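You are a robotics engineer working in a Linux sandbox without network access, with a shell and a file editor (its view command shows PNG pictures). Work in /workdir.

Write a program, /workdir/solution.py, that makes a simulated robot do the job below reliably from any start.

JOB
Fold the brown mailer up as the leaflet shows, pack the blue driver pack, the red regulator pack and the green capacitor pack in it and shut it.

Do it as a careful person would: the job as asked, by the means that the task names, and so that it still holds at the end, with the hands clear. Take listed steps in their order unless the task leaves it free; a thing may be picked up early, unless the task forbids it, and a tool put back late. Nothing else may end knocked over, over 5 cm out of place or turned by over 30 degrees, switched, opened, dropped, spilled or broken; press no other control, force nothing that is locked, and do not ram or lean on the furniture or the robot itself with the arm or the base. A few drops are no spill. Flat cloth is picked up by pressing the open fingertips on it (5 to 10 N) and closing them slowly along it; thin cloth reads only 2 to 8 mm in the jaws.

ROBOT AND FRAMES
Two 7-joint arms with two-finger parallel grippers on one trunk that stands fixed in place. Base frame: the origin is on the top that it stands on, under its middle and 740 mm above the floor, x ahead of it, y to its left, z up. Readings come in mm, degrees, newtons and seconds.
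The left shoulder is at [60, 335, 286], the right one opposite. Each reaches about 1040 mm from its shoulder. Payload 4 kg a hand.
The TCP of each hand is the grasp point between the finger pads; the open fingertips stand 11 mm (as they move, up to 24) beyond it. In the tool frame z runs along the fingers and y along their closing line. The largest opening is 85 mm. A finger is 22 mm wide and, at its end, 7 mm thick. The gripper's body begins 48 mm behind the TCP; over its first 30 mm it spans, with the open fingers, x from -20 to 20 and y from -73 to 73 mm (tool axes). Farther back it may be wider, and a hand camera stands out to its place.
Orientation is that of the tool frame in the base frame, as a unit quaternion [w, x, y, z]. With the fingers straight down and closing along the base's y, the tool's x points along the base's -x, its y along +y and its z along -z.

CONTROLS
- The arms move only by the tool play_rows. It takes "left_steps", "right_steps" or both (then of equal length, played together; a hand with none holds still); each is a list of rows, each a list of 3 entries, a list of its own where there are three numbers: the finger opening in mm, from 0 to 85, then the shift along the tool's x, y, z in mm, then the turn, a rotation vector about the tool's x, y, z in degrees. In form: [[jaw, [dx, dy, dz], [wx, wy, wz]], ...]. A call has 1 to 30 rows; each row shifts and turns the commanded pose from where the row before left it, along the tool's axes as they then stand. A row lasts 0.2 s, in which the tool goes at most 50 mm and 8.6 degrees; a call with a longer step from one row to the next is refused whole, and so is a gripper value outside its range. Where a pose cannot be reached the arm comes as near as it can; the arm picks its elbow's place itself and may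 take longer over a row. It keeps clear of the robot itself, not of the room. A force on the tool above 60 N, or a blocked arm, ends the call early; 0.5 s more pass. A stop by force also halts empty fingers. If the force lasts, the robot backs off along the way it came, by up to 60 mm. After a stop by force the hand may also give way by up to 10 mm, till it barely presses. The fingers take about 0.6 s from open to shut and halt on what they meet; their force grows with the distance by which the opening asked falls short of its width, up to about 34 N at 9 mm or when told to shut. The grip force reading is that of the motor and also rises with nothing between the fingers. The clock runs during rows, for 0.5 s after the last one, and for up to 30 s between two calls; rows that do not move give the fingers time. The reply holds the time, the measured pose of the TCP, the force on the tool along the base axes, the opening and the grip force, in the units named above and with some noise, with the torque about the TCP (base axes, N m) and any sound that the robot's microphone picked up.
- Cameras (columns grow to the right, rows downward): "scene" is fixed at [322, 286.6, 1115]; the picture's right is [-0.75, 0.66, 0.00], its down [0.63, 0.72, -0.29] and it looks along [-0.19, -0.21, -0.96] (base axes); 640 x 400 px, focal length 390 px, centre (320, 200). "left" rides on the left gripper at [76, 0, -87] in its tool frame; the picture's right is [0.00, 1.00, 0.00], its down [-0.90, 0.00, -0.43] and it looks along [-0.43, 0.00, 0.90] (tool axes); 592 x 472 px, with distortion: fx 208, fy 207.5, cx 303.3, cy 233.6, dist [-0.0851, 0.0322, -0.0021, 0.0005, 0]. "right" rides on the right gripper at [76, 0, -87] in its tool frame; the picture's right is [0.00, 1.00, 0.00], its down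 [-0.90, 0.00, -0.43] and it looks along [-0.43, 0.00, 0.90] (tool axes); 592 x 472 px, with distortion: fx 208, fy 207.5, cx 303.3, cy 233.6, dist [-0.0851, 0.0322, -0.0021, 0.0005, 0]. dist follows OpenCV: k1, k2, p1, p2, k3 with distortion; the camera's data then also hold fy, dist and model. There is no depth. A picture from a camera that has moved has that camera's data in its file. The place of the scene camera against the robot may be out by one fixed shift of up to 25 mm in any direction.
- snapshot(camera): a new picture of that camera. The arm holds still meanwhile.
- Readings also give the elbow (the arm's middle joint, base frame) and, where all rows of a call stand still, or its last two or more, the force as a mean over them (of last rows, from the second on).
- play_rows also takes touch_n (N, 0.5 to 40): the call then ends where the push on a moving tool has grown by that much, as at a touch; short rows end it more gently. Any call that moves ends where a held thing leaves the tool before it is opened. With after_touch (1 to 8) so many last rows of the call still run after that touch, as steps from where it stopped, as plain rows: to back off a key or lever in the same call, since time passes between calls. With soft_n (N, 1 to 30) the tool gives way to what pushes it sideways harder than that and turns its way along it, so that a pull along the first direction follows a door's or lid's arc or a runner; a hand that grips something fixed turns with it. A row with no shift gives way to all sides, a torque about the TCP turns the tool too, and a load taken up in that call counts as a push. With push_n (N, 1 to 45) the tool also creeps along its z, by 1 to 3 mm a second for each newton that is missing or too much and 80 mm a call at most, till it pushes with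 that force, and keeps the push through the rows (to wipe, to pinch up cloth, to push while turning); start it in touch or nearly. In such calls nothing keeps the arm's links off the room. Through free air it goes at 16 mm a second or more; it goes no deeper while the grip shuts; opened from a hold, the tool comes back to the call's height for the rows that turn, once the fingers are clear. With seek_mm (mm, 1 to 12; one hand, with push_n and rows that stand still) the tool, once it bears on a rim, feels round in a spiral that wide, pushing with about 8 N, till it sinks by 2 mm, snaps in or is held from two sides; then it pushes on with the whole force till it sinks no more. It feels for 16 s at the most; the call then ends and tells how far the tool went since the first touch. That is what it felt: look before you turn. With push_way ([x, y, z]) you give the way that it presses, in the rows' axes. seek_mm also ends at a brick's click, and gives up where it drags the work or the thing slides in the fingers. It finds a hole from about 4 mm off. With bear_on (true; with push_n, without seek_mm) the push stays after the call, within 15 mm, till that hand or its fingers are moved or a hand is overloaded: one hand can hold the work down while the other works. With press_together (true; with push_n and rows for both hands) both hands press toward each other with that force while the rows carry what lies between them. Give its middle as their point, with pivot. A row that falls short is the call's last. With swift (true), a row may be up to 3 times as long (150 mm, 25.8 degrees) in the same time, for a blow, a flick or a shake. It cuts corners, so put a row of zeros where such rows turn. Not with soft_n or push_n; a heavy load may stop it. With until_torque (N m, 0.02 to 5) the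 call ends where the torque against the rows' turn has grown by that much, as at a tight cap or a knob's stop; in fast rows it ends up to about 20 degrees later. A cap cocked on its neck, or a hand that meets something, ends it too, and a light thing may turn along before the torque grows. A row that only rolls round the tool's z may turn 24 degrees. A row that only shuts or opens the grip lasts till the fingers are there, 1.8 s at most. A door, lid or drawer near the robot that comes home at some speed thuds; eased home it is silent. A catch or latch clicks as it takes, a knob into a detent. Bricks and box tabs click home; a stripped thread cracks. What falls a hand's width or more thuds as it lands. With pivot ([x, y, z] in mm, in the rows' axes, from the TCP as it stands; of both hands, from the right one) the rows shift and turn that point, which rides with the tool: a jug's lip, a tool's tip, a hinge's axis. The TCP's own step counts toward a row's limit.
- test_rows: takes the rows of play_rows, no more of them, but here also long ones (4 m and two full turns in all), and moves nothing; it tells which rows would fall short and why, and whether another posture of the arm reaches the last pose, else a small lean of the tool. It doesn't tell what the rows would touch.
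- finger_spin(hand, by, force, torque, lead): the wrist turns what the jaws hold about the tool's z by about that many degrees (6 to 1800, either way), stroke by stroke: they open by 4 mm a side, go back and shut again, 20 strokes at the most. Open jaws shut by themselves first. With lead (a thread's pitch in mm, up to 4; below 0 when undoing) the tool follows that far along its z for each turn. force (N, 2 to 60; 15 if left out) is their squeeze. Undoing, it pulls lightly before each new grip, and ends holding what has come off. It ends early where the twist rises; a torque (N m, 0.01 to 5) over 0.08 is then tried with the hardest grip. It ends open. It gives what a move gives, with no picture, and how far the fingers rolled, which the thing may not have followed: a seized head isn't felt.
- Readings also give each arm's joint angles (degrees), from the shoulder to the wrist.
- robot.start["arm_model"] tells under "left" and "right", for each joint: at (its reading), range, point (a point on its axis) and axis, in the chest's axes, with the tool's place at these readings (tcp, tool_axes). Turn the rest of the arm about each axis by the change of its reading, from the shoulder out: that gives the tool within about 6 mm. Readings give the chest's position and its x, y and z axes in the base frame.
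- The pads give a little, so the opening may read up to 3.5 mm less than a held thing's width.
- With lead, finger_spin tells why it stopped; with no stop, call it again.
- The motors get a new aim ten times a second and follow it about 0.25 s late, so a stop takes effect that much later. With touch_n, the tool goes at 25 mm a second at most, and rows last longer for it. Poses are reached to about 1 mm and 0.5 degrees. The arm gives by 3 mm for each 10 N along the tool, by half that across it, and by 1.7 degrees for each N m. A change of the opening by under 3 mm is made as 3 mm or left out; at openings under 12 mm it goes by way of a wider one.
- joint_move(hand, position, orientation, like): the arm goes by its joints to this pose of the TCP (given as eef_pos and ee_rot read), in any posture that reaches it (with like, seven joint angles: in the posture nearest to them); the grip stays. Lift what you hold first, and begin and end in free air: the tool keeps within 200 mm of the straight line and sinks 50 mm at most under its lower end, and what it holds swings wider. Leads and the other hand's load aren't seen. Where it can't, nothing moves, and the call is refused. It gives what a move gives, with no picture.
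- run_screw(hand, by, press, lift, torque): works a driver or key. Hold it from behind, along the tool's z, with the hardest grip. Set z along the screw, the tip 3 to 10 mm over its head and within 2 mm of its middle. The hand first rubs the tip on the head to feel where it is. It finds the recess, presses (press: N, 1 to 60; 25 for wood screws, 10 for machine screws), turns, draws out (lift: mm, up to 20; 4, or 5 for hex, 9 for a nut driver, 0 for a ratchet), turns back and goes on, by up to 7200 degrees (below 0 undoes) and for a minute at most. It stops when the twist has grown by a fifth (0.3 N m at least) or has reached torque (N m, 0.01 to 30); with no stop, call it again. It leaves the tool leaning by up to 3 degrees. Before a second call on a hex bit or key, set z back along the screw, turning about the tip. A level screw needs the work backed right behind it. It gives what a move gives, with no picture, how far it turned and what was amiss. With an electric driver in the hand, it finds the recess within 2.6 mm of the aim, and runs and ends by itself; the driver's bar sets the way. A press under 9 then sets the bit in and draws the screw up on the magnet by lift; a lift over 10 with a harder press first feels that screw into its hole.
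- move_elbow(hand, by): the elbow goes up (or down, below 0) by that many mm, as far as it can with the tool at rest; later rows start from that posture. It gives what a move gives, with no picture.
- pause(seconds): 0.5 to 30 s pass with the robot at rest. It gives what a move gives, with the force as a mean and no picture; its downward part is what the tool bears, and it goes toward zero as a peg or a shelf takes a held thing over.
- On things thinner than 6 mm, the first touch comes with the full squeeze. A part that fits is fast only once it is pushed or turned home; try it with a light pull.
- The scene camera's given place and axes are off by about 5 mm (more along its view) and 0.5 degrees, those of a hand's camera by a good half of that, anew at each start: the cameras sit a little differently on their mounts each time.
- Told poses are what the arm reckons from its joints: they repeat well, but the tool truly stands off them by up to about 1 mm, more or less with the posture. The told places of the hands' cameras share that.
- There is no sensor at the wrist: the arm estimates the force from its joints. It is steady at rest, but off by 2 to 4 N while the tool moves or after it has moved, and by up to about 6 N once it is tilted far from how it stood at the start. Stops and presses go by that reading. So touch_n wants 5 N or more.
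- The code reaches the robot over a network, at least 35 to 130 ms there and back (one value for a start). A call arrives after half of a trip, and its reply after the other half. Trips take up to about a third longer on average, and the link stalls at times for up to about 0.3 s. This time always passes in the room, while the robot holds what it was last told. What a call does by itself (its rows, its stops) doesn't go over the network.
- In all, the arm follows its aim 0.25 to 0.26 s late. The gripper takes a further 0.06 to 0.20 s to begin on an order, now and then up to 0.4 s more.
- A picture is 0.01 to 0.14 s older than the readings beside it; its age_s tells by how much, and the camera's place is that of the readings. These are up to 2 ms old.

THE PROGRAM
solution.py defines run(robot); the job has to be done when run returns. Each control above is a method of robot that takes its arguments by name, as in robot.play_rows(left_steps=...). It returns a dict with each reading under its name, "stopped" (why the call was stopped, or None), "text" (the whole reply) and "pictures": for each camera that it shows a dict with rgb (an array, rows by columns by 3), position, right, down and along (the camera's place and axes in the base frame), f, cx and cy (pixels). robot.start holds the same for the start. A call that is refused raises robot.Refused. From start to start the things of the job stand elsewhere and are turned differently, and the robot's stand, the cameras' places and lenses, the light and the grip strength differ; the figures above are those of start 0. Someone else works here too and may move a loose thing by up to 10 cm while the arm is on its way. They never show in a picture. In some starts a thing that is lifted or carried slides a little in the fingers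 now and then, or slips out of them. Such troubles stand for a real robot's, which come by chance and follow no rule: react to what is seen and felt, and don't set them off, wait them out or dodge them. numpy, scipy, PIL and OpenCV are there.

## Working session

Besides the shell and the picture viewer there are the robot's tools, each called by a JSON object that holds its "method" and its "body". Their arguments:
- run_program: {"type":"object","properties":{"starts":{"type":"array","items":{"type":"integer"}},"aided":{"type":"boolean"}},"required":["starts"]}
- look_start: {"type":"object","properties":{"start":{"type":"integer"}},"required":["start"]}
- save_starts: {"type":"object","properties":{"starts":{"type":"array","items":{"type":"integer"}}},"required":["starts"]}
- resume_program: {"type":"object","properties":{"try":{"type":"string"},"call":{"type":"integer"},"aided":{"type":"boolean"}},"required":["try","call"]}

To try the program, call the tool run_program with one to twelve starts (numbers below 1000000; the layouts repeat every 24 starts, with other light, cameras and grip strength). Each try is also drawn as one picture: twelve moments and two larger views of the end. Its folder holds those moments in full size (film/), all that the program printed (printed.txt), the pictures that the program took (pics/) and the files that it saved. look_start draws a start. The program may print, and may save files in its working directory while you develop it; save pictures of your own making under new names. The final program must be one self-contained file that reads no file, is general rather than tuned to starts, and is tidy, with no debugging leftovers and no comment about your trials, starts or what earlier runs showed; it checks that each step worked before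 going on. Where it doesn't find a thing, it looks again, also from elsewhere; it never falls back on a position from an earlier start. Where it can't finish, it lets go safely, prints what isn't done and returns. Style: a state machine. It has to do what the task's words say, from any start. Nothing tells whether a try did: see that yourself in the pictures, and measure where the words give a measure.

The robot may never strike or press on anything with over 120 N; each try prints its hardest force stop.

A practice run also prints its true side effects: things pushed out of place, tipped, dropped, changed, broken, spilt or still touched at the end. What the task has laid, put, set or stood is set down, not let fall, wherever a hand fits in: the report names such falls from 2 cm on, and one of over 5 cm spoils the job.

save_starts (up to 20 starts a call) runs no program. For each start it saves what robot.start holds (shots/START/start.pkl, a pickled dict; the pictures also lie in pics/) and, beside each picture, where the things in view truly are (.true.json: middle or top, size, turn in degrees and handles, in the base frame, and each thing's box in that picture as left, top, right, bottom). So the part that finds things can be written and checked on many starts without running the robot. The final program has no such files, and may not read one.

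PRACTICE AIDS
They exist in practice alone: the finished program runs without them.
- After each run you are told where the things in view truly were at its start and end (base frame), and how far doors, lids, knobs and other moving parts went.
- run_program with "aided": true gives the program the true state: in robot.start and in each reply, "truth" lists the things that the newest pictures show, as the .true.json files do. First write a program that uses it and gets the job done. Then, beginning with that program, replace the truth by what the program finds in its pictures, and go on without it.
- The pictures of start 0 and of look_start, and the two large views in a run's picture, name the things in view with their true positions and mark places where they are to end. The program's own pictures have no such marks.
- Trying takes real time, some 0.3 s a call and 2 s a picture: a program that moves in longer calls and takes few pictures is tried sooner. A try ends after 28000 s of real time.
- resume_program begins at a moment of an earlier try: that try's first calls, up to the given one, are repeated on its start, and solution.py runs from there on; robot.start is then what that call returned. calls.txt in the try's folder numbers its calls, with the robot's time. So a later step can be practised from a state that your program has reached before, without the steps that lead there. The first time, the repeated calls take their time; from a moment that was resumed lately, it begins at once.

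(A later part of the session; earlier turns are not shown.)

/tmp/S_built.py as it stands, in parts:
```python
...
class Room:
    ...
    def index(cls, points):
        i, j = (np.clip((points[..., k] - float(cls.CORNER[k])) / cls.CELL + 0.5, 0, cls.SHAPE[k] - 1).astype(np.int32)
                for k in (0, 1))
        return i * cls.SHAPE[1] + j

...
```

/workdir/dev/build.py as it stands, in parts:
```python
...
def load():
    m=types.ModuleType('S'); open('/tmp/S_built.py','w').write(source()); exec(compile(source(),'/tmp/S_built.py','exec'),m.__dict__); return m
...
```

View /workdir/tmp/inbox1.png

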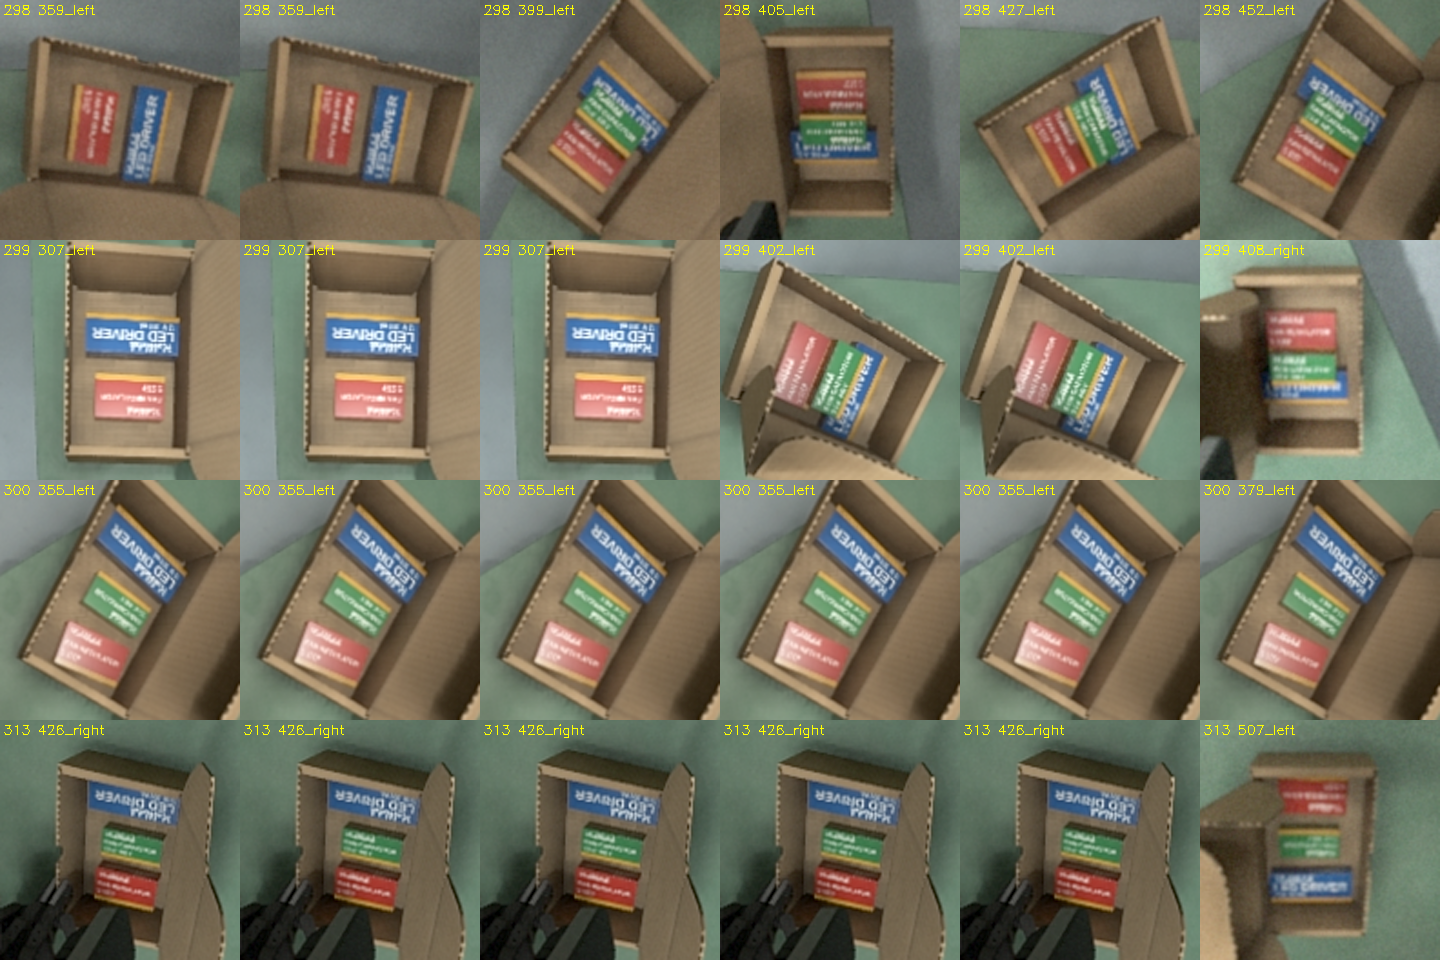

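```bash
cd /workdir && sed -n 385,520p dev/h_job.py; grep -n "def part\|PART\|def plan_part" dev/*.py
```

```text
            raise Trouble(f"the {name} pack is not between the fingers")

    def pick(self, hand, grasp):
        """Comes down round a pack by feel, with a look before that and another before the fingers shut."""
        name, self.fetching = grasp.name, (hand, grasp)
        above, around, shut = grasp.take
        self.hover(hand, self.loose[name].poses(grasp.take))
        self.approach(hand, self.loose[name].poses([above.moved((0, 0, 40))])[0])
        self.check_place(hand, name)
        place = self.loose[name]
        self.hands.go(hand, place.poses([above, around.moved((0, 0, 27))]), 25)
        if self.hands.play({hand: place.poses([around])}, 3, touch_n=6):
            raise Trouble(f"a finger came down on the {name} pack")
        self.check_between(hand, name)
        self.hands.go(hand, place.poses([shut]))
        self.check_load()
        self.hands.laden = True

    def lay_flat(self, figure):
        """Leans a standing pack over till it lies down, by the hand and toward the side that has most room."""
        card = self.place.to_base(mailer_points(self.angles))
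        place, best = figure.place, (LEAST_SLACK, None, None)
        for hand, path in product(HANDS, tipping_paths(figure.points[:, 2].max())):
            reach = Reach(self.arms[hand], self.room, from_above(path), Sites.at(place))
            room = min(reach.slack[0], gap(reach.balls[0], ARM_BALLS, card, 0).min() + 10, EASY_SLACK)
            if room > best[0]:
                best = (room, hand, place.poses(path))
        _, hand, path = best
        if hand is None:
            raise Trouble("a standing pack cannot be laid flat")
        self.hover(hand, path)
        self.hands.go(hand, path, 20)
        self.rise(hand)

    def room_for(self, name, points):
        """How much room a pack would have at each of these points of the table."""
        card = self.place.to_base(mailer_points(self.angles))
        return np.min([self.room.inside(points) + 10, self.room.clutter_gap(points) - 20, post_gap(points) - 10,
                       cKDTree(card[:, :2]).query(points[:, :2])[0] - 20,
                       *[pack_gap(other, at, points) - 40 for other, at in self.loose.items() if other != name]], 0)

    def carry_path(self, hand, start, goal):
        """A low way over the table that keeps the hand and its load off the mailer and the robot."""
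        card = self.place.to_base(mailer_points(self.angles))
        spin = Rotation.from_matrix(goal.axes @ start.axes.T).as_rotvec(degrees=True)[2]
        middle = (start.at + goal.at) / 2
        vias = [middle, *self.place.to_base([(-150, -60, 0), (150, -60, 0)]), *[middle + shift * EX for shift in (80, 160)]]
        best = (np.inf, None)
        for rise, via, swing in product((0, 50), vias, (spin, spin - 360 * np.sign(spin))):
            corners = np.array([start.at, vec(*via[:2], middle[2]), goal.at]) + rise * EZ
            lengths = np.cumsum([0, *np.linalg.norm(np.diff(corners, axis=0), axis=1)]) + np.arange(3)
            path = [Pose([np.interp(share * lengths[-1], lengths, c) for c in corners.T],
                         turn(EZ, share * swing) @ start.axes, 0)
                    for share in np.linspace(0, 1, int(lengths[-1] / 40 + abs(swing) / 20) + 2)]
            slack, joints, balls = self.balls(hand, [start, *path, goal])
            load = np.array([p.at + 20 * p.axes[:, 2] for p in path])
            free = min(gap(balls, ARM_BALLS, card, 0).min(),
                       post_gap(balls[:, 8:], ARM_BALLS[8:], hand).min(), post_gap(load, 55).min(),
                       self.room.clutter_gap(balls, ARM_BALLS).min(), self.room.clutter_gap(load, 55).min())
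            low = load[np.abs(self.place.from_base(load)[:, :2]).max(1) > 40]
            free = min(free, gap(low, vec(52), card[card[:, 2] > 80], 0) if len(low) and (card[:, 2] > 80).any() else 99)
            overhang = np.maximum(30 - self.room.inside(load), 0).max()
            cost = lengths[-1] + abs(swing) + 3 * rise + 10 * overhang
            if slack >= LEAST_SLACK / 2 and free > 3 and joints[:, 1].min() > 8 and cost < best[0]:
                best = (cost, [*path, goal])
        return best[1]

    def carry(self, hand, path):
        """Lifts the pack in the hand and takes it over the beginning of `path`."""
        start = self.hands.aim[hand].raised(path[0].at[2])
        self.hands.go(hand, [start], 30)
        route = self.carry_path(hand, start, path[0])
        if route:
            self.make_way(hand, route + path[1:2])
        if route and self.hands.joints_allow(hand, route + path[1:2]):
            self.hands.go(hand, route, 30)
        else:
            self.hover(hand, path)
            self.approach(hand, path[0])

    def set_down(self, hand, path, highest=14.0):
        """Lowers the pack until it touches, which may be so much above the expected height, and lets go."""
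        over, down, opened, away = path
        self.hands.go(hand, [over])
        stopped = self.hands.play({hand: [down.moved((0, 0, -2))]}, 5, touch_n=8)
        if self.hands.width(hand) < 8 or stopped and self.hands.pose(hand).at[2] - down.at[2] > highest:
            raise Trouble("the pack did not get down to its place")
        self.hands.laden = False
        self.hands.go(hand, [self.hands.aim[hand].moved(jaw=max(opened.jaw, self.hands.width(hand) + 8), rows=5), away], 25)
        self.rise(hand)

    def part_packs(self, hand, path):
        """Feels down between the first two packs with shut fingers and opens them, which slides those apart."""
        self.hover(hand, self.place.poses(path))
        self.confirm(hand)
        over, down, opened, _ = self.place.poses(path)
        self.approach(hand, over)
        for shift in (0, 3.5, -3.5, 7, -7):
            aim = down.moved(shift * self.place.axes[:, 0])
            self.hands.go(hand, [aim.moved(30 * EZ)], 25)
            if not self.hands.play({hand: [aim]}, 3, touch_n=8):
                self.hands.go(hand, [down.moved(jaw=opened.jaw + more, rows=5) for more in (2, -4)])
                break
        self.rise(hand)

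    def put_back(self):
        """Returns the pack to where it was taken from; one that is gone is sought under the hand."""
        hand, grasp = self.fetching
        self.hands.play({hand: [self.hands.aim[hand].moved(jaw=0, rows=6)]})
        if self.hands.width(hand) > 8:
            path = grasp.put(self.loose[grasp.name], 0)
            self.carry(hand, path)
            self.set_down(hand, path, np.inf)
        else:
            self.hands.laden = False
            self.loose[grasp.name] = Place(*self.hands.pose(hand).at[:2], 0)

    def set_aside(self, name, busy=()):
        """Moves a loose pack to a spot away from the work, from which a hand can take it nearly upright."""
        self.let_go()
        place = self.loose[name]
        kinds = (self.unhindered(self.takes(kind, leeway)) for leeway in LEEWAYS for kind in grasp_kinds(name))
        takes = next(filter(None, kinds), [])
        rows = np.array(list(product(range(0, 500, 30), range(-600, 601, 30), range(0, 360, 30))), float)
        points = np.column_stack([rows[:, :2], np.full(len(rows), 11)])
        busy = np.array([vec(250, 0, 0), self.place.origin, *busy])
        away = np.minimum(np.linalg.norm(points[:, None] - busy, axis=2).min(1), 470)
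        cost = 0.15 * np.linalg.norm(points - place.origin, axis=1) + 0.1 * np.abs(wrap(rows[:, 2] - place.yaw)) - away
        keep = np.flatnonzero(self.room_for(name, points) > 60)
        keep = keep[np.argsort(cost[keep])[:1500]]
        sites, best = Sites(rows[keep]), (np.inf,)
        again = np.max([self.able(hand, [g.shut], sites) for g in grasps(name, (0, 20, -20)) for hand in HANDS], 0)
        for take in takes:
            slack = np.minimum(self.able(take.hand, [take.grasp.shut], sites), again)
            total = np.where(slack >= LEAST_SLACK + 2, cost[keep] + take.cost / 3, np.inf)
            if total.min() < best[0]:
dev/h_job.py:476:    def part_packs(self, hand, path):
```

```bash
cd /workdir && head -c 600 runs/082_start299/calls.txt; echo; sed -n '308,335p' runs/082_start299/calls.txt | cut -c1-330; ls runs/082_start299
```

```text
1 1.2 s play_rows
2 2.4 s play_rows
3 5.7 s joint_move
4 5.8 s snapshot
5 8.0 s play_rows
6 8.1 s snapshot
7 10.3 s play_rows
8 10.4 s snapshot
9 12.7 s play_rows
10 12.8 s snapshot
11 16.8 s joint_move
12 16.9 s snapshot
13 19.1 s play_rows
14 19.2 s snapshot
15 21.4 s play_rows
16 21.5 s snapshot
17 23.7 s play_rows
18 23.8 s snapshot
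19 27.0 s joint_move
20 27.1 s snapshot
21 29.4 s play_rows
22 29.4 s snapshot
23 31.7 s play_rows
24 31.8 s snapshot
25 34.0 s play_rows
26 34.0 s snapshot
27 36.9 s joint_move
28 40.3 s joint_move
29 40.4 s snapshot
30 42.6 s play_rows
31 42.7 s snapshot
32 4
308 743.1 s play_rows
309 746.9 s play_rows
310 752.4 s joint_move
311 752.5 s test_rows
312 752.6 s snapshot
313 754.9 s play_rows
314 756.3 s play_rows
315 759.5 s play_rows
316 761.1 s move_elbow
317 763.9 s play_rows
318 766.7 s play_rows
319 773.5 s play_rows
320 777.7 s play_rows
321 779.9 s play_rows
322 781.1 s play_rows
323 787.6 s joint_move
324 790.9 s play_rows
325 793.6 s joint_move
326 795.2 s joint_move
327 797.0 s play_rows
328 797.0 s snapshot
329 798.6 s play_rows
330 798.7 s snapshot
331 803.7 s joint_move
332 807.5 s joint_move
333 807.6 s test_rows
334 807.7 s snapshot
335 809.5 s play_rows
calls.txt
film
film.png
pics
printed.txt
solution.py
```

```bash
cd /workdir && grep -n "part_packs\|parting\|Parting" dev/*.py; echo; grep -n "def pack_all\|def packing\|def pack\b" dev/*.py; sed -n '/def parting/,/^def /p' dev/*.py; grep -n -B28 -A25 "self.part_packs" dev/i_steps.py; sed -n '/    def play(/,/^    def go/p' dev/d_bot.py | head -90
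```

```text
dev/h_job.py:476:    def part_packs(self, hand, path):
dev/i_steps.py:160:            self.part_packs(hand, way.work)

dev/f_ops.py:272:def packing_ways(take):
dev/run.py:32:    def pack(s,n): t=s.truth[PN[n]]; return S.Place(t['centre'][0],t['centre'][1],t['yaw'])
132-        chain, clicks = [(name, side) for name in SIDE_PANELS], self.hands.clicks
133-        self.expect(dict.fromkeys(["front", "back", ("front ear", side), ("back ear", side), *chain], 90),
134-                    dict(zip(chain, (50, 56, 42)), back=75))
135-        self.follow(holder, tipping, 5, 2)
136-        self.follow(worker, under, 20)
137-        self.follow(holder, [grip[-1].moved((0, 0, -1))], 5, 2)
138-        self.follow(worker, roll)
139-        for _ in range(3):
140-            if self.hands.clicks < clicks + 2:
141-                self.follow(worker, seat)
142-        self.follow(worker, home)
143-        if self.hands.clicks >= clicks + 2 or self.angles["inner", side] == 90:
144-            self.latched.add(side)
145-        self.end_step(worker)
146-        return "ears"
147-
148-    def packs(self):
149-        """The last pack goes between the other two, or on top of them if they did not part."""
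150-        name = next((name for name in PACKS if name not in self.packed), None)
151-        if name is None:
152-            return "flap"
153-        ways = [way for take in self.takes(grasps(name, PACKING_TILTS)) for way in packing_ways(take)]
154-        if not ways:
155-            self.set_aside(name)
156-            return "packs"
157-        way, hand = self.prepare(ways)
158-        last = len(self.packed) == len(PACKS) - 1
159-        if last:
160:            self.part_packs(hand, way.work)
161-        self.pick(hand, way.take.grasp)
162-        self.carry(hand, self.place.poses(way.work))
163-        self.check_load()
164-        self.confirm(hand)
165-        self.set_down(hand, self.place.poses(way.work), 26 if last else 14)
166-        if not self.see_packed(name, self.inspect()):
167-            raise Trouble(f"the {name} pack does not show in the mailer")
168-        self.fetching = None
169-        return "packs"
170-
171-    def flap(self):
172-        if self.angles["flap"] > 55:
173-            return "wings"
174-        way, worker = self.prepare(flap_ways(self.angles))
175-        self.expect({"flap": 67})
176-        for stage in way.stages:
177-            self.follow(worker, stage, 20)
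178-        self.end_step(worker)
179-        return "flap"
180-
181-    def wings(self):
182-        sides = [side for side in (1, -1) if self.angles["wing", side] < 84]
183-        if not sides:
184-            return "lid"
185-        side = self.nearer_side(sides)
    def play(self, paths, step=45.0, swing=8.0, **options):
        """Moves the hands along their paths together; returns why that was stopped, or None. Card
        that slips off the fingertips stops a call too: then the rest of the path is taken up again."""
        poses = {hand: spread(self.aim[hand], path, step, swing) for hand, path in paths.items()}
        count = max(len(p) for p in poses.values())
        poses = {hand: p + p[-1:] * (count - len(p)) for hand, p in poses.items()}
        while count:
            length = min(count, *[self.ready(hand, p) for hand, p in poses.items()])
            part = {hand: p[:length] for hand, p in poses.items()}
            steps = {hand + "_steps": self.rows(hand, p) for hand, p in part.items()}
            stopped = self.note(self.robot.play_rows(**steps, **options))["stopped"]
            row = re.search(r"row (\d+)", stopped or "")
            done = min(int(row[1]), length) if row else length
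            self.aim.update({hand: p[done - 1] for hand, p in part.items()})
            short = [hand for hand in part if np.linalg.norm(self.pose(hand).at - self.aim[hand].at) > 25]
            if stopped or short:
                aims = dict(self.aim)
                for hand in HANDS:
                    self.resync(hand)
                if self.laden or "left the tool" not in (stopped or ""):
                    return stopped or f"the {short[0]} arm fell short"
                for hand in HANDS:
                    if hand not in paths and np.linalg.norm(aims[hand].at - self.aim[hand].at) > 2:
                        self.go(hand, [aims[hand]])
                return self.play({hand: p[done:] or p[-1:] for hand, p in poses.items()}, step, swing, **options)
            poses, count = {hand: p[done:] for hand, p in poses.items()}, count - done
        return None

    def go(self, hand, path, step=45.0, swing=8.0):
```

```bash
cd /workdir && for s in 299 298 292 290 300; do echo == $s; ls runs/082_start$s/pics/*.png | sed 's/.*\///' | sort -n | awk -F_ '$1>280' | tr '\n' ' ' | cut -c1-900; echo; done
```

```text
== 299
282_left.png 284_right.png 290_right.png 294_right.png 299_right.png 307_left.png 309_right.png 313_right.png 331_right.png 335_right.png 340_right.png 348_left.png 350_right.png 354_left.png 359_right.png 376_left.png 378_right.png 383_right.png 389_left.png 402_left.png 404_right.png 408_right.png 416_left.png 427_left.png 429_right.png 433_left.png 443_left.png 448_right.png 453_right.png 471_left.png 472_right.png 

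== 298
285_right.png 291_left.png 307_left.png 309_right.png 315_right.png 319_right.png 324_right.png 331_left.png 333_right.png 339_left.png 343_left.png 350_left.png 359_left.png 360_right.png 365_right.png 382_right.png 386_right.png 392_right.png 399_left.png 401_right.png 405_left.png 412_right.png 427_left.png 429_right.png 433_left.png 439_right.png 452_left.png 454_right.png 458_right.png 464_left.png 477_left.png 479_right.png 483_left.png 492_right.png 498_left.png 504_left.png 520_left.png 522_right.png 

== 292
287_left.png 289_right.png 295_left.png 299_left.png 307_left.png 316_left.png 317_right.png 321_right.png 331_right.png 335_right.png 342_right.png 349_left.png 352_right.png 356_left.png 373_left.png 378_left.png 386_left.png 394_left.png 395_right.png 399_right.png 405_left.png 422_left.png 424_right.png 428_right.png 434_left.png 445_left.png 447_right.png 451_left.png 458_right.png 468_left.png 470_right.png 475_left.png 483_right.png 489_left.png 494_left.png 512_left.png 514_right.png 

== 290
283_left.png 285_right.png 289_right.png 300_left.png 306_right.png 323_left.png 325_right.png 336_left.png 337_right.png 341_right.png 347_left.png 363_left.png 365_right.png 368_right.png 379_left.png 383_left.png 391_left.png 400_left.png 402_right.png 407_right.png 411_right.png 418_right.png 427_left.png 429_right.png 433_right.png 443_right.png 447_right.png 455_right.png 462_left.png 464_right.png 468_left.png 475_right.png 491_left.png 493_right.png 498_left.png 504_right.png 514_left.png 516_right.png 521_left.png 529_right.png 539_left.png 541_right.png 546_right.png 554_left.png 560_right.png 565_right.png 582_left.png 583_right.png 

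== 300
286_left.png 287_right.png 291_right.png 306_right.png 310_right.png 318_right.png 325_left.png 327_right.png 331_left.png 338_right.png 355_left.png 357_right.png 361_left.png 367_right.png 379_left.png 381_right.png 386_right.png 392_left.png 405_left.png 407_right.png 411_left.png 420_right.png 426_left.png 431_left.png 444_left.png 446_right.png 
```

```bash
cd /workdir && sed -n 255,300p dev/f_ops.py; for x in "299 310 325" "298 362 380" "292 350 378" "290 432 443" "300 305 325"; do set -- $x; echo == $1; sed -n "$2,$3p" runs/082_start$1/calls.txt | awk '{printf "%s:%s(%.1f) ", $1, $4, $2-p; p=$2}'; echo; done; sed -n '/^def spread/,/^def /p' dev/*.py; sed -n '/    def rows(/,/    def play/p' dev/d_bot.py
```

```text
    """Ways to take a standing pack by its top, turn it, and lean it over till it topples, in its own frame."""
    paths = []
    for spin, way, camera, tilt in product((0, 45, -45, 90, -90), (1, -1), (1, -1), (0, 25, -25)):
        shut = tip_at(vec(0, 0, height - 15), lean(EX, tilt) @ upright(camera * EX), 22, toward=(-EZ,)).moved(jaw=0, rows=4)
        over = [shut.swung(EX, vec(0, 11 * way, 0), -way * angle, 3) for angle in np.linspace(0, bearing(22, height) + 11, 4)]
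        opened = over[-1].moved(jaw=33, rows=4)
        paths.append([shut.moved((0, 0, 70), 70), shut.moved(jaw=70), shut,
                      *Place(0, 0, spin).poses([*over, opened, opened.back(60, rows=8)])])
    return paths


CAMERA_UNDER = 45
PACKING_TILTS, STEEP_TILTS = (0, 20, -20, 33, -33), (45, -45, 55, -55)
ALL_TILTS = (*PACKING_TILTS, 10, -10, *STEEP_TILTS)
BERTHS = {"blue": (-36, 6), "red": (33, 6), "green": (-3, 6)}


def packing_ways(take):
    """The packs lie side by side across the box, and the hand keeps off the lid. Each passes the rim midway
    between the walls and ends toward the back, clear of where the flap comes down."""
    x, y = BERTHS[take.grasp.name]
    ways = []
    for yaw in (90, 270):
        over, *rest = take.grasp.put(Place(x, y, yaw), CARD)
        camera, _, fingers = over.axes.T
        if fingers[1] > -0.01 and (camera[1] < 0.1 or fingers[1] > 0.3):
            ways.append(Way([[over.moved(-12 * EY), *rest]], feet=[(x, y)], take=take))
    return ways


def with_panel(angles, name, path):
    """Poses given on the flat blank, carried along with one of its panels."""
    axes, shift = panel_frames(angles)[name]
    return [Pose(axes @ pose.at + shift, axes @ pose.axes, pose.jaw, pose.rows) for pose in path]


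def edgewise(side, slope, camera):
    """Tool axes for straddling the flat blank from one side of its far end."""
    z, x = vec(-side * cos(slope), -sin(slope), 0), camera * vec(-side * sin(slope), cos(slope), 0)
    return np.column_stack([x, np.cross(z, x), z])


def far_pinches(side):
    return [grip for (x, _, tilt), grip in SHALLOW_PINCHES.items() if x * side < 0 and tilt != 0]


== 299
310:joint_move(752.4) 311:test_rows(0.1) 312:snapshot(0.1) 313:play_rows(2.3) 314:play_rows(1.4) 315:play_rows(3.2) 316:move_elbow(1.6) 317:play_rows(2.8) 318:play_rows(2.8) 319:play_rows(6.8) 320:play_rows(4.2) 321:play_rows(2.2) 322:play_rows(1.2) 323:joint_move(6.5) 324:play_rows(3.3) 325:joint_move(2.7) 
== 298
362:joint_move(837.4) 363:test_rows(0.1) 364:snapshot(0.0) 365:play_rows(2.1) 366:play_rows(1.4) 367:play_rows(3.3) 368:play_rows(2.8) 369:play_rows(2.8) 370:play_rows(6.6) 371:play_rows(3.9) 372:play_rows(2.2) 373:play_rows(1.2) 374:play_rows(3.3) 375:joint_move(7.3) 376:joint_move(6.3) 377:play_rows(1.8) 378:snapshot(0.0) 379:play_rows(1.8) 380:snapshot(0.1) 
== 292
350:test_rows(837.7) 351:snapshot(0.1) 352:play_rows(1.8) 353:play_rows(3.8) 354:play_rows(3.3) 355:joint_move(6.0) 356:test_rows(0.1) 357:snapshot(0.0) 358:play_rows(2.0) 359:move_elbow(2.1) 360:play_rows(1.3) 361:play_rows(3.2) 362:move_elbow(2.2) 363:play_rows(2.9) 364:play_rows(2.7) 365:play_rows(6.6) 366:play_rows(3.8) 367:play_rows(2.2) 368:play_rows(1.1) 369:play_rows(3.5) 370:joint_move(7.4) 371:joint_move(6.6) 372:play_rows(1.8) 373:snapshot(0.1) 374:play_rows(1.6) 375:snapshot(0.1) 376:joint_move(4.9) 377:joint_move(3.0) 378:test_rows(0.1) 
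== 290
432:play_rows(1056.7) 433:play_rows(3.4) 434:joint_move(2.2) 435:joint_move(4.2) 436:play_rows(1.7) 437:snapshot(0.1) 438:play_rows(1.7) 439:snapshot(0.1) 440:joint_move(3.9) 441:joint_move(2.0) 442:test_rows(0.1) 443:snapshot(0.1) 
== 300
305:joint_move(714.1) 306:joint_move(6.2) 307:play_rows(1.6) 308:snapshot(0.0) 309:play_rows(1.6) 310:snapshot(0.0) 311:joint_move(3.5) 312:joint_move(1.8) 313:test_rows(0.1) 314:snapshot(0.0) 315:play_rows(2.1) 316:play_rows(3.7) 317:joint_move(5.1) 318:test_rows(0.0) 319:snapshot(0.1) 320:play_rows(2.1) 321:play_rows(1.3) 322:play_rows(6.5) 323:play_rows(6.6) 324:play_rows(2.5) 325:play_rows(3.2) 
def spread(start, path, step, swing):
    """The path cut into steps of at most `step` mm and `swing` degrees."""
    poses = []
    for goal in path:
        angle = angle_between(start, goal)
        count = int(max(goal.rows, np.ceil(np.linalg.norm(goal.at - start.at) / step), np.ceil(angle / swing)))
        for i in range(1, count + 1):
            poses.append(between(start, goal, i / count).moved(jaw=goal.jaw))
        start = goal
    return poses


# ---------------------------------------------------------------- arm model

SWIVELS = np.float32([0, -15, 15, -30, 30])
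HAND_BALLS = np.float32([(0, 0, -250, 48), (0, 0, -200, 48), (0, 0, -155, 46), (-12, 0, -105, 46), (65, 0, -160, 42),
                         (72, 0, -105, 34), (0, 40, -65, 30), (0, -40, -65, 30), (0, 0, -30, 28), (0, 0, 8, 15)])
ARM_BALLS = np.float32([*[55] * 4, *[50] * 4, *HAND_BALLS[:, 3]])


def bearing(y, x):
    def rows(self, hand, poses):
        rows, last = [], self.aim[hand]
        for pose in poses:
            spin = Rotation.from_matrix(last.axes.T @ pose.axes).as_rotvec()
            rows.append([pose.jaw, (last.axes.T @ (pose.at - last.at)).tolist(), np.degrees(spin).tolist()])
            last = pose
        return rows

    def ready(self, hand, poses):
        """A hand that turns lets its elbow sink toward the things on the table. This raises a sunken elbow,
        and tells how many of the poses one call may take before the elbow is seen to again."""
        turned = np.cumsum([angle_between(a, b) for a, b in zip([self.aim[hand], *poses], poses[:30])])
        sag = self.arms[hand].sag(self.pose(hand), self.elbow(hand))
        if turned[-1] > 10 and sag > 50:
            self.note(self.robot.move_elbow(hand=hand, by=sag))
        return max(int(np.searchsorted(turned, 55)), 6)

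    def play(self, paths, step=45.0, swing=8.0, **options):
```

```bash
cd /workdir && sed -n '/^class Grasp/,/^def grasp_kinds/p' dev/f_ops.py; sed -n '/^def tip_at/,/^def /p' dev/*.py; sed -n '/    def moved/,/    def /p' dev/a_geom.py; sed -n '/    def rise/,/    def /p;/    def approach/,/    def /p;/    def hover/,/    def /p' dev/h_job.py;  sed -n '/    def go(/,/    def /p' dev/d_bot.py; for x in "290 412 434" "300 290 306" ; do set -- $x; echo == $1; sed -n "$2,$3p" runs/082_start$1/calls.txt | awk '{printf "%s:%s(%.1f) ", $1, $4, $2-p; p=$2}'; echo; done
```

```text
class Grasp:
    """A way to hold a pack across its width or by its ends, in the pack's frame and so far `off` its middle. The hand
    leans along the pads (tilt) and a little across them (cant); where it comes in askew, the shutting fingers turn
    the pack straight."""

    def __init__(self, name, camera, tilt, by_ends=False, cant=0, skew=0, off=0):
        self.name, self.width = name, PACKS[name][0 if by_ends else 1]
        self.awkwardness = abs(tilt) + abs(cant) + abs(skew)
        axes = turn(EZ, 90 * by_ends) @ lean(EY, cant) @ lean(EX, tilt) @ upright(camera * EX)
        shut = tip_at(vec(0, 0, 3 if cant else 8), axes, self.width, toward=(-EZ,)).moved(jaw=0, rows=4)
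        wide = min(85, self.width + 30 + abs(skew))
        self.take = Place(off, 0, skew).poses([shut.moved((0, 0, 70), wide), shut.moved(jaw=wide), shut])
        self.shut = shut.moved(off * EX, rows=4)

    def put(self, place, height):
        """Down from above and away again, with the pack's underside coming to rest at `height`."""
        down = place.poses([self.shut.moved((0, 0, height))])[0]
        return [down.moved((0, 0, 100 - height)), down, down.moved(jaw=self.width + 10, rows=4),
                down.moved((0, 0, 100 - height), self.width + 10)]


def grasps(name, tilts, **how):
    return [Grasp(name, camera, tilt, **how) for tilt in tilts for camera in (1, -1) if camera * tilt <= CAMERA_UNDER]


def grasp_kinds(name):
def tip_at(point, axes, jaw=0.0, toward=(), finger=None, rows=1):
    """The pose that puts the middle of the fingertip at `point`, or, along each of the
    mutually square directions in `toward`, its foremost corner."""
    corners = tip_corners(axes, jaw, finger)
    offset = corners.mean(0)
    for direction in toward:
        offset = offset + direction * ((corners @ direction).max() - offset @ direction)
    return Pose(np.asarray(point, float) - offset, axes, jaw, rows)


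def angle_between(a, b):
    def moved(self, shift=(0, 0, 0), jaw=None, rows=1):
        return Pose(self.at + np.asarray(shift, float), self.axes, self.jaw if jaw is None else jaw, rows)

    def back(self, distance, jaw=None, rows=1):
    def rise(self, hand):
        if self.hands.aim[hand].at[2] < CLEAR_HEIGHT - 10:
            stopped = self.hands.play({hand: way_up(self.hands.aim[hand])})
            if stopped and self.hands.pose(hand).at[2] < 190:
                raise Trouble(stopped)

    def nearest(self, hand, poses):
    def hover(self, hand, path):
        """Takes the hand over the beginning of a path, in the posture that suits all of it. If the robot
        finds none, later plans keep off this path."""
        path = from_above(path)
        poses = [Pose(at, axes, 0) for at, axes in zip(*sampled(path))]
        self.make_way(hand, path)
        self.aimed_at[hand] = min(poses, key=lambda pose: pose.at[2])
        self.arms[hand].refused.append(self.aimed_at[hand])
        for joints in postures(self.balls(hand, path)[1][0]):
            if self.travel(hand, path[0], joints) and self.hands.joints_allow(hand, poses):
                self.arms[hand].refused.pop()
                return
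        raise Trouble(f"the joints of the {hand} arm do not allow the move")

    # -- looking

    def view(self, hand):
    def approach(self, hand, pose):
        aim = self.hands.aim[hand]
        if np.linalg.norm(pose.at - aim.at) > 60:
            self.hands.go(hand, [pose.raised(min(200, aim.at[2])), pose])

    def withdraw(self, hand, jaw, distance=75):
    def go(self, hand, path, step=45.0, swing=8.0):
        stopped = self.play({hand: path}, step, swing)
        if stopped:
            raise Trouble(stopped)

    def joints_allow(self, hand, path):
== 290
412:joint_move(1006.8) 413:joint_move(3.4) 414:test_rows(0.0) 415:snapshot(0.1) 416:play_rows(1.9) 417:play_rows(3.8) 418:play_rows(3.5) 419:joint_move(7.8) 420:test_rows(0.1) 421:snapshot(0.0) 422:play_rows(1.8) 423:play_rows(1.3) 424:play_rows(3.2) 425:play_rows(2.7) 426:move_elbow(2.1) 427:play_rows(2.7) 428:move_elbow(1.6) 429:play_rows(6.6) 430:play_rows(3.9) 431:play_rows(2.2) 432:play_rows(1.2) 433:play_rows(3.4) 434:joint_move(2.2) 
== 300
290:joint_move(679.1) 291:test_rows(0.0) 292:snapshot(0.1) 293:play_rows(1.8) 294:move_elbow(2.0) 295:play_rows(1.4) 296:play_rows(3.3) 297:move_elbow(1.6) 298:play_rows(2.7) 299:play_rows(2.8) 300:play_rows(6.5) 301:play_rows(3.8) 302:play_rows(2.1) 303:play_rows(1.3) 304:play_rows(3.5) 305:joint_move(2.1) 306:joint_move(6.2) 
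```

```bash
cd /workdir && python3 -c "
import cv2,numpy as np
L=[('299','313_right','340_right'),('298','365_right','392_right'),('290','422_right','455_right')]
import glob
rows=[]
for s,a,b in L:
    r=[]
    for n in (a,b):
        f=f'runs/082_start{s}/pics/{n}.png'
        im=cv2.imread(f)
        if im is None: print('missing',f); im=np.zeros((472,592,3),np.uint8)
        im=np.uint8(255*(im/255)**0.7)[60:420]
        cv2.putText(im,s+' '+n,(3,14),0,.5,(0,255,255),1); r.append(im)
    rows.append(np.hstack(r))
cv2.imwrite('tmp/part.png',np.vstack(rows))
"; ls runs/082_start290/pics | grep png | sort -n | awk -F_ '$1>405 && $1<460' | tr '\n' ' '; grep -n "^PACKS" -A3 dev/*.py
```

```text
missing runs/082_start290/pics/422_right.png
407_right.png 411_right.png 418_right.png 427_left.png 429_right.png 433_right.png 443_right.png 447_right.png 455_right.png dev/c_model.py:77:PACKS = {"blue": vec(100, 40, 22), "red": vec(75, 46, 22), "green": vec(70, 36, 22)}
dev/c_model.py-78-
dev/c_model.py-79-
dev/c_model.py-80-def carton_panels(size):[ WARN:0@0.081] global loadsave.cpp:275 findDecoder imread_('runs/082_start290/pics/422_right.png'): can't open/read file: check file path/integrity
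```

View /workdir/tmp/part.png

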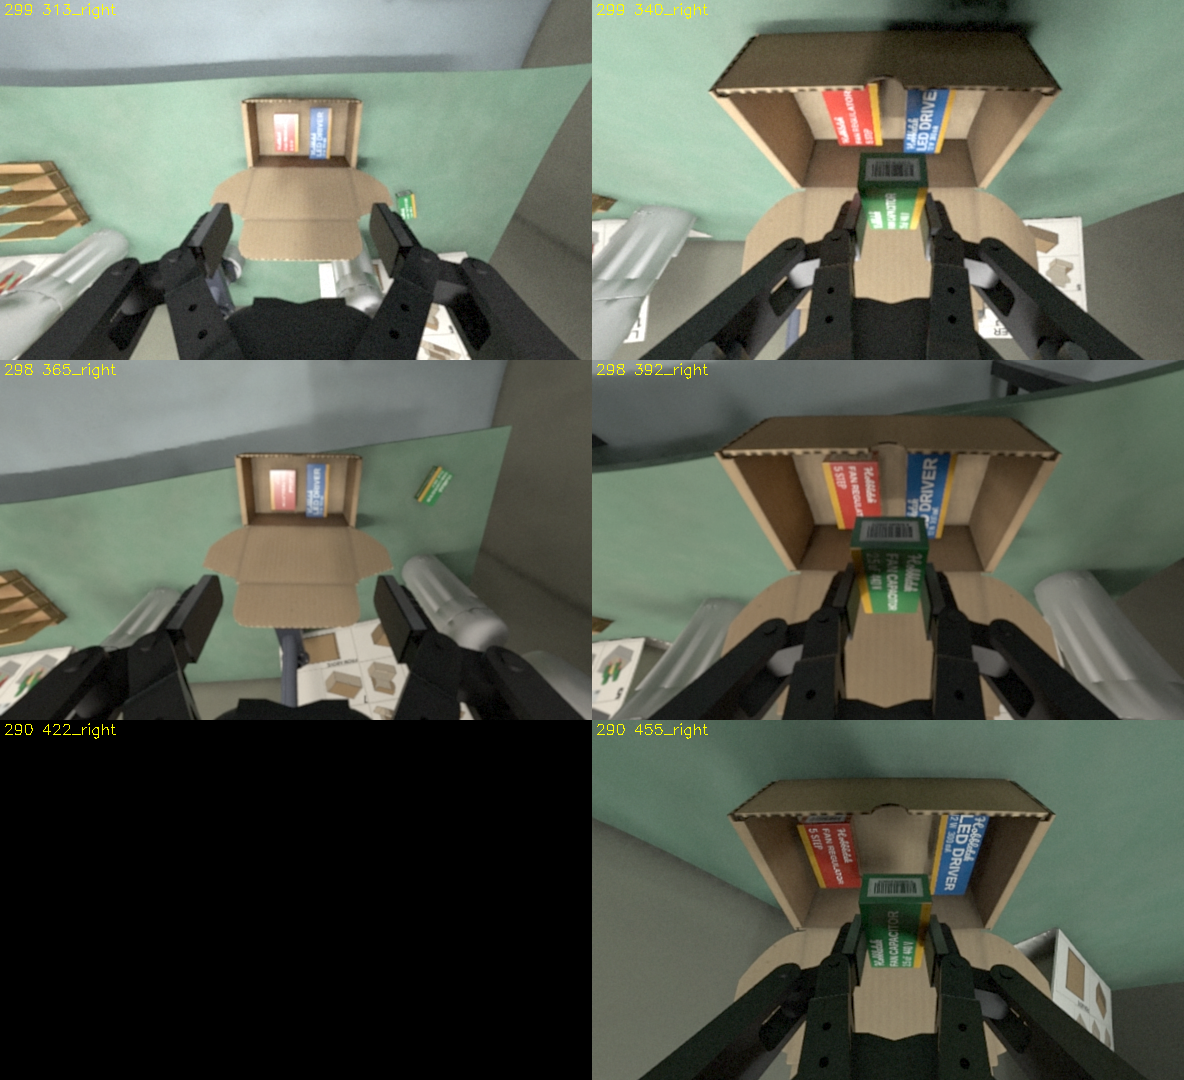

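```bash
cd /workdir && for x in "299 327 368" "298 377 420" "292 372 412" "290 436 470" "300 306 345"; do set -- $x; echo == $1; sed -n "$2,$3p" runs/082_start$1/calls.txt | awk '{printf "%s:%s(%.1f) ", $1, substr($4,1,4), $2-p; p=$2}'; echo; done; python3 - <<'E'
import json,numpy as np
for s,n in (('299','340_right'),('298','392_right'),('290','455_right'),('300','338_right'),('292','386_left')):
    try:
        j=json.load(open(f'/workdir/runs/082_start{s}/pics/{n}.json')); 
        a=np.array(j['along']);d=np.array(j['down']); z=0.9*a-0.43*d
        print(s,np.round(j['position']),np.round(z,2),'tilt',round(np.degrees(np.arccos(-z[2]/np.linalg.norm(z)))))
    except Exception as e: print(s,e)
E
```

```text
== 299
327:play(797.0) 328:snap(0.0) 329:play(1.6) 330:snap(0.1) 331:join(5.0) 332:join(3.8) 333:test(0.1) 334:snap(0.1) 335:play(1.8) 336:play(3.7) 337:play(1.4) 338:join(7.2) 339:test(0.1) 340:snap(0.0) 341:play(2.3) 342:play(1.4) 343:play(6.6) 344:play(6.7) 345:play(2.8) 346:play(2.7) 347:play(0.8) 348:play(3.2) 349:join(2.4) 350:join(3.6) 351:play(1.6) 352:snap(0.0) 353:play(1.8) 354:snap(0.1) 355:join(7.0) 356:join(2.8) 357:test(0.1) 358:snap(0.1) 359:play(1.7) 360:play(3.8) 361:play(2.4) 362:play(2.4) 363:play(1.4) 364:join(4.3) 365:test(0.1) 366:snap(0.1) 367:play(3.1) 368:play(6.6) 
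== 298
377:play(882.5) 378:snap(0.0) 379:play(1.8) 380:snap(0.1) 381:join(3.4) 382:join(3.6) 383:test(0.1) 384:snap(0.0) 385:play(2.0) 386:play(3.8) 387:play(0.9) 388:join(4.5) 389:test(0.1) 390:snap(0.1) 391:play(2.1) 392:play(1.4) 393:play(6.5) 394:play(6.6) 395:play(2.6) 396:play(2.6) 397:play(0.8) 398:play(4.4) 399:join(3.1) 400:join(3.5) 401:play(1.6) 402:snap(0.1) 403:play(1.6) 404:snap(0.2) 405:join(5.1) 406:join(5.1) 407:test(0.1) 408:snap(0.0) 409:play(1.7) 410:play(3.8) 411:play(3.9) 412:join(4.6) 413:test(0.1) 414:snap(0.0) 415:play(2.2) 416:play(1.2) 417:play(6.6) 418:play(6.5) 419:play(2.6) 420:play(2.5) 
== 292
372:play(902.2) 373:snap(0.1) 374:play(1.6) 375:snap(0.1) 376:join(4.9) 377:join(3.0) 378:test(0.1) 379:snap(0.1) 380:play(1.8) 381:play(3.8) 382:play(1.2) 383:join(5.3) 384:test(0.1) 385:snap(0.1) 386:play(2.5) 387:play(6.5) 388:play(7.1) 389:play(3.0) 390:play(2.2) 391:play(4.1) 392:join(2.7) 393:join(3.9) 394:play(1.6) 395:snap(0.1) 396:play(1.6) 397:snap(0.0) 398:join(5.3) 399:join(5.5) 400:test(0.1) 401:snap(0.1) 402:play(1.6) 403:play(3.8) 404:play(4.8) 405:join(7.0) 406:test(0.0) 407:snap(0.1) 408:play(3.1) 409:play(6.6) 410:play(6.5) 411:play(2.8) 412:play(2.7) 
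== 290
436:play(1068.2) 437:snap(0.1) 438:play(1.7) 439:snap(0.1) 440:join(3.9) 441:join(2.0) 442:test(0.1) 443:snap(0.1) 444:play(1.8) 445:play(3.7) 446:play(1.0) 447:join(3.6) 448:test(0.1) 449:snap(0.0) 450:play(2.4) 451:play(6.6) 452:play(7.0) 453:play(2.9) 454:play(2.2) 455:play(3.5) 456:join(2.0) 457:join(1.6) 458:play(1.8) 459:snap(0.0) 460:play(1.4) 461:snap(0.0) 462:join(4.2) 463:join(10.3) 464:test(0.0) 465:snap(0.1) 466:play(1.6) 467:play(3.7) 468:play(2.6) 469:play(2.5) 470:play(1.0) 
== 300
306:join(720.3) 307:play(1.6) 308:snap(0.0) 309:play(1.6) 310:snap(0.0) 311:join(3.5) 312:join(1.8) 313:test(0.1) 314:snap(0.0) 315:play(2.1) 316:play(3.7) 317:join(5.1) 318:test(0.0) 319:snap(0.1) 320:play(2.1) 321:play(1.3) 322:play(6.5) 323:play(6.6) 324:play(2.5) 325:play(3.2) 326:play(0.8) 327:play(3.5) 328:join(1.9) 329:join(3.6) 330:play(1.7) 331:snap(0.1) 332:play(1.5) 333:snap(0.1) 334:join(3.8) 335:join(5.8) 336:test(0.0) 337:snap(0.1) 338:play(1.7) 339:play(3.8) 340:play(2.3) 341:join(5.1) 342:test(0.0) 343:snap(0.1) 344:play(2.1) 345:play(1.1) 
299 [ 488. -237.  163.] [-0.54  0.02 -0.84] tilt 33
298 [418. -90. 189.] [-0.34  0.06 -0.94] tilt 20
290 [ 361. -261.  188.] [ 0.23  0.25 -0.94] tilt 20
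300 [ 342. -235.  416.] [-0. -0. -1.] tilt 0
292 [440. 149. 216.] [ 0. -0. -1.] tilt 0
```

```bash
cd /workdir && cat runs/082_start299/pics/313_right.json | head -c 700; echo; grep -c snapshot runs/082_start299/calls.txt; ls runs/082_start299/pics/*.png | wc -l; python3 - <<'E'
import glob
for s in (299,298,292,290,300,313,291,293):
    d=f'/workdir/runs/082_start{s}'
    C=[l.split() for l in open(d+'/calls.txt')]
    snaps=[int(c[0]) for c in C if c[3]=='snapshot']
    P=sorted({int(f.split('/')[-1].split('_')[0]) for f in glob.glob(d+'/pics/*.png')})
    P=[p for p in P if p>0]
    # parting: a snapshot followed by a run of plain play_rows
    print(s,len(snaps),len(P))
    t=[float(c[1]) for c in C]
    for a,b in zip(snaps,snaps[1:]):
        seg=C[a:b-1]
        du=[t[int(c[0])-1]-t[int(c[0])-2] for c in seg]
        if a>0.55*len(C) and a<0.85*len(C) and sum(c[3]=='play_rows' for c in seg)>=6 and sum(c[3]=='joint_move' for c in seg)<=3:
            k=snaps.index(a)
            print('  call',a,'pic',P[k] if len(P)==len(snaps) else '?',' '.join(f"{c[3][0]}{x:.1f}" for c,x in zip(seg,du)))
E
```

```text
{"position": [455.7, -233.7, 416.9], "right": [-0.037, -0.9993, -0.0036], "down": [-0.9033, 0.032, 0.4279], "along": [-0.4274, 0.0191, -0.9039], "f": 208.0, "cx": 303.3, "cy": 233.6, "fy": 207.5, "dist": [-0.0851, 0.0322, -0.0021, 0.0005, 0], "model": "radial", "age_s": 0.033}
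76
79
299 76 76
  call 268 pic 313 p2.3 p1.2 p2.8 p0.8 p2.6 p0.8 p2.6 p0.8 p2.5 p1.0 p2.2 p2.4 j5.1 t0.1 p2.0 p1.5
  call 312 pic 359 p2.3 p1.4 p3.2 m1.6 p2.8 p2.8 p6.8 p4.2 p2.2 p1.2 j6.5 p3.3 j2.7 j1.6 p1.8
  call 340 pic 389 p2.3 p1.4 p6.6 p6.7 p2.8 p2.7 p0.8 p3.2 j2.4 j3.6 p1.6
298 90 90
  call 319 pic 365 p1.6 p1.2 p2.6 p0.8 p2.6 p0.9 p2.5 p0.8 p2.6 p1.0 p2.2 p2.1 j2.8 t0.1 p1.6 p1.3
  call 364 pic 412 p2.1 p1.4 p3.3 p2.8 p2.8 p6.6 p3.9 p2.2 p1.2 p3.3 j7.3 j6.3 p1.8
  call 390 pic 439 p2.1 p1.4 p6.5 p6.6 p2.6 p2.6 p0.8 p4.4 j3.1 j3.5 p1.6
292 81 81
  call 277 pic 321 p2.2 p3.8 p1.7 p3.4 j9.9 t0.1 p1.6 p1.3
  call 310 pic 356 p1.6 p1.2 p2.6 p0.8 p2.3 p0.8 p2.4 p0.8 p2.0 p0.8 p2.1 p2.0 j6.7 t0.1 p1.6 p1.6
  call 357 pic 405 p2.0 m2.1 p1.3 p3.2 m2.2 p2.9 p2.7 p6.6 p3.8 p2.2 p1.1 p3.5 j7.4 j6.6 p1.8
  call 385 pic 434 p2.5 p6.5 p7.1 p3.0 p2.2 p4.1 j2.7 j3.9 p1.6
290 91 91
  call 299 pic 347 p1.5 p3.5 p1.9 p1.7 p7.1 p2.8 p5.9 p4.9 p1.8 j3.7 p3.5 j3.8 j3.2 p1.9
  call 319 pic 368 p1.8 p4.1 j3.2 p1.9 p3.3 j8.6 t0.0 p1.6 p1.4
  call 381 pic 433 p1.9 p1.4 p2.5 p3.2 p2.9 j8.0 t0.0 p1.6 p1.4
  call 421 pic 475 p1.8 p1.3 p3.2 p2.7 m2.1 p2.7 m1.6 p6.6 p3.9 p2.2 p1.2 p3.4 j2.2 j4.2 p1.7
300 74 74
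  call 248 pic 291 p1.6 p1.1 p2.6 p3.3 p2.7 j4.4 t0.0 j0.8 t0.1 j8.6 t0.0 p3.7 p1.3
  call 292 pic 338 p1.8 m2.0 p1.4 p3.3 m1.6 p2.7 p2.8 p6.5 p3.8 p2.1 p1.3 p3.5 j2.1 j6.2 p1.6
  call 319 pic 367 p2.1 p1.3 p6.5 p6.6 p2.5 p3.2 p0.8 p3.5 j1.9 j3.6 p1.7
313 84 84
  call 279 pic 323 p2.8 p3.8 p2.5 p3.7 j6.6 t0.1 p2.5 p1.6
  call 339 pic 386 p1.8 p1.3 p2.6 p3.2 p2.7 j3.6 t0.1 p1.8 p1.6
  call 378 pic 426 p2.7 m2.4 p1.4 p4.0 m1.6 p2.8 p2.8 p6.6 p4.0 p2.3 p1.2 p3.6 j1.9 j6.6 p2.0
  call 406 pic 455 p2.5 p7.1 p6.6 p2.8 p2.4 p3.6 j1.9 j3.8 p1.6
291 79 79
  call 267 pic 309 p2.0 p1.1 p2.5 p3.2 p2.5 j7.4 t0.0 p2.1 p1.5
  call 306 pic 351 p1.8 m3.1 p1.3 p3.4 m2.4 p2.7 p2.7 p6.6 p3.9 p2.1 p1.2 p3.3 j1.9 j6.7 p1.6
  call 333 pic 379 p2.0 p1.1 p6.5 p7.1 p2.7 p2.5 p0.8 p4.1 j1.8 j4.1 p2.3
293 82 82
  call 260 pic 304 p1.7 p1.2 p2.6 p3.2 p2.0 j6.8 t0.1 p1.8 p1.6
  call 287 pic 333 p1.7 p1.2 p2.6 p3.2 p2.7 j8.3 t0.1 p1.7 p1.6
  call 301 pic 347 p1.8 p1.4 t0.2 p3.4 p3.2 p3.2 p3.2 p1.2
  call 329 pic 377 p1.9 p2.1 p3.2 p2.8 m2.2 p2.8 m1.6 p6.6 p4.0 p2.2 p1.3 p3.4 j6.8 j3.2 p1.8
  call 356 pic 405 p2.3 p6.6 p7.1 p2.8 p2.0 p4.3 j2.0 j3.6 j1.9 p1.6
```

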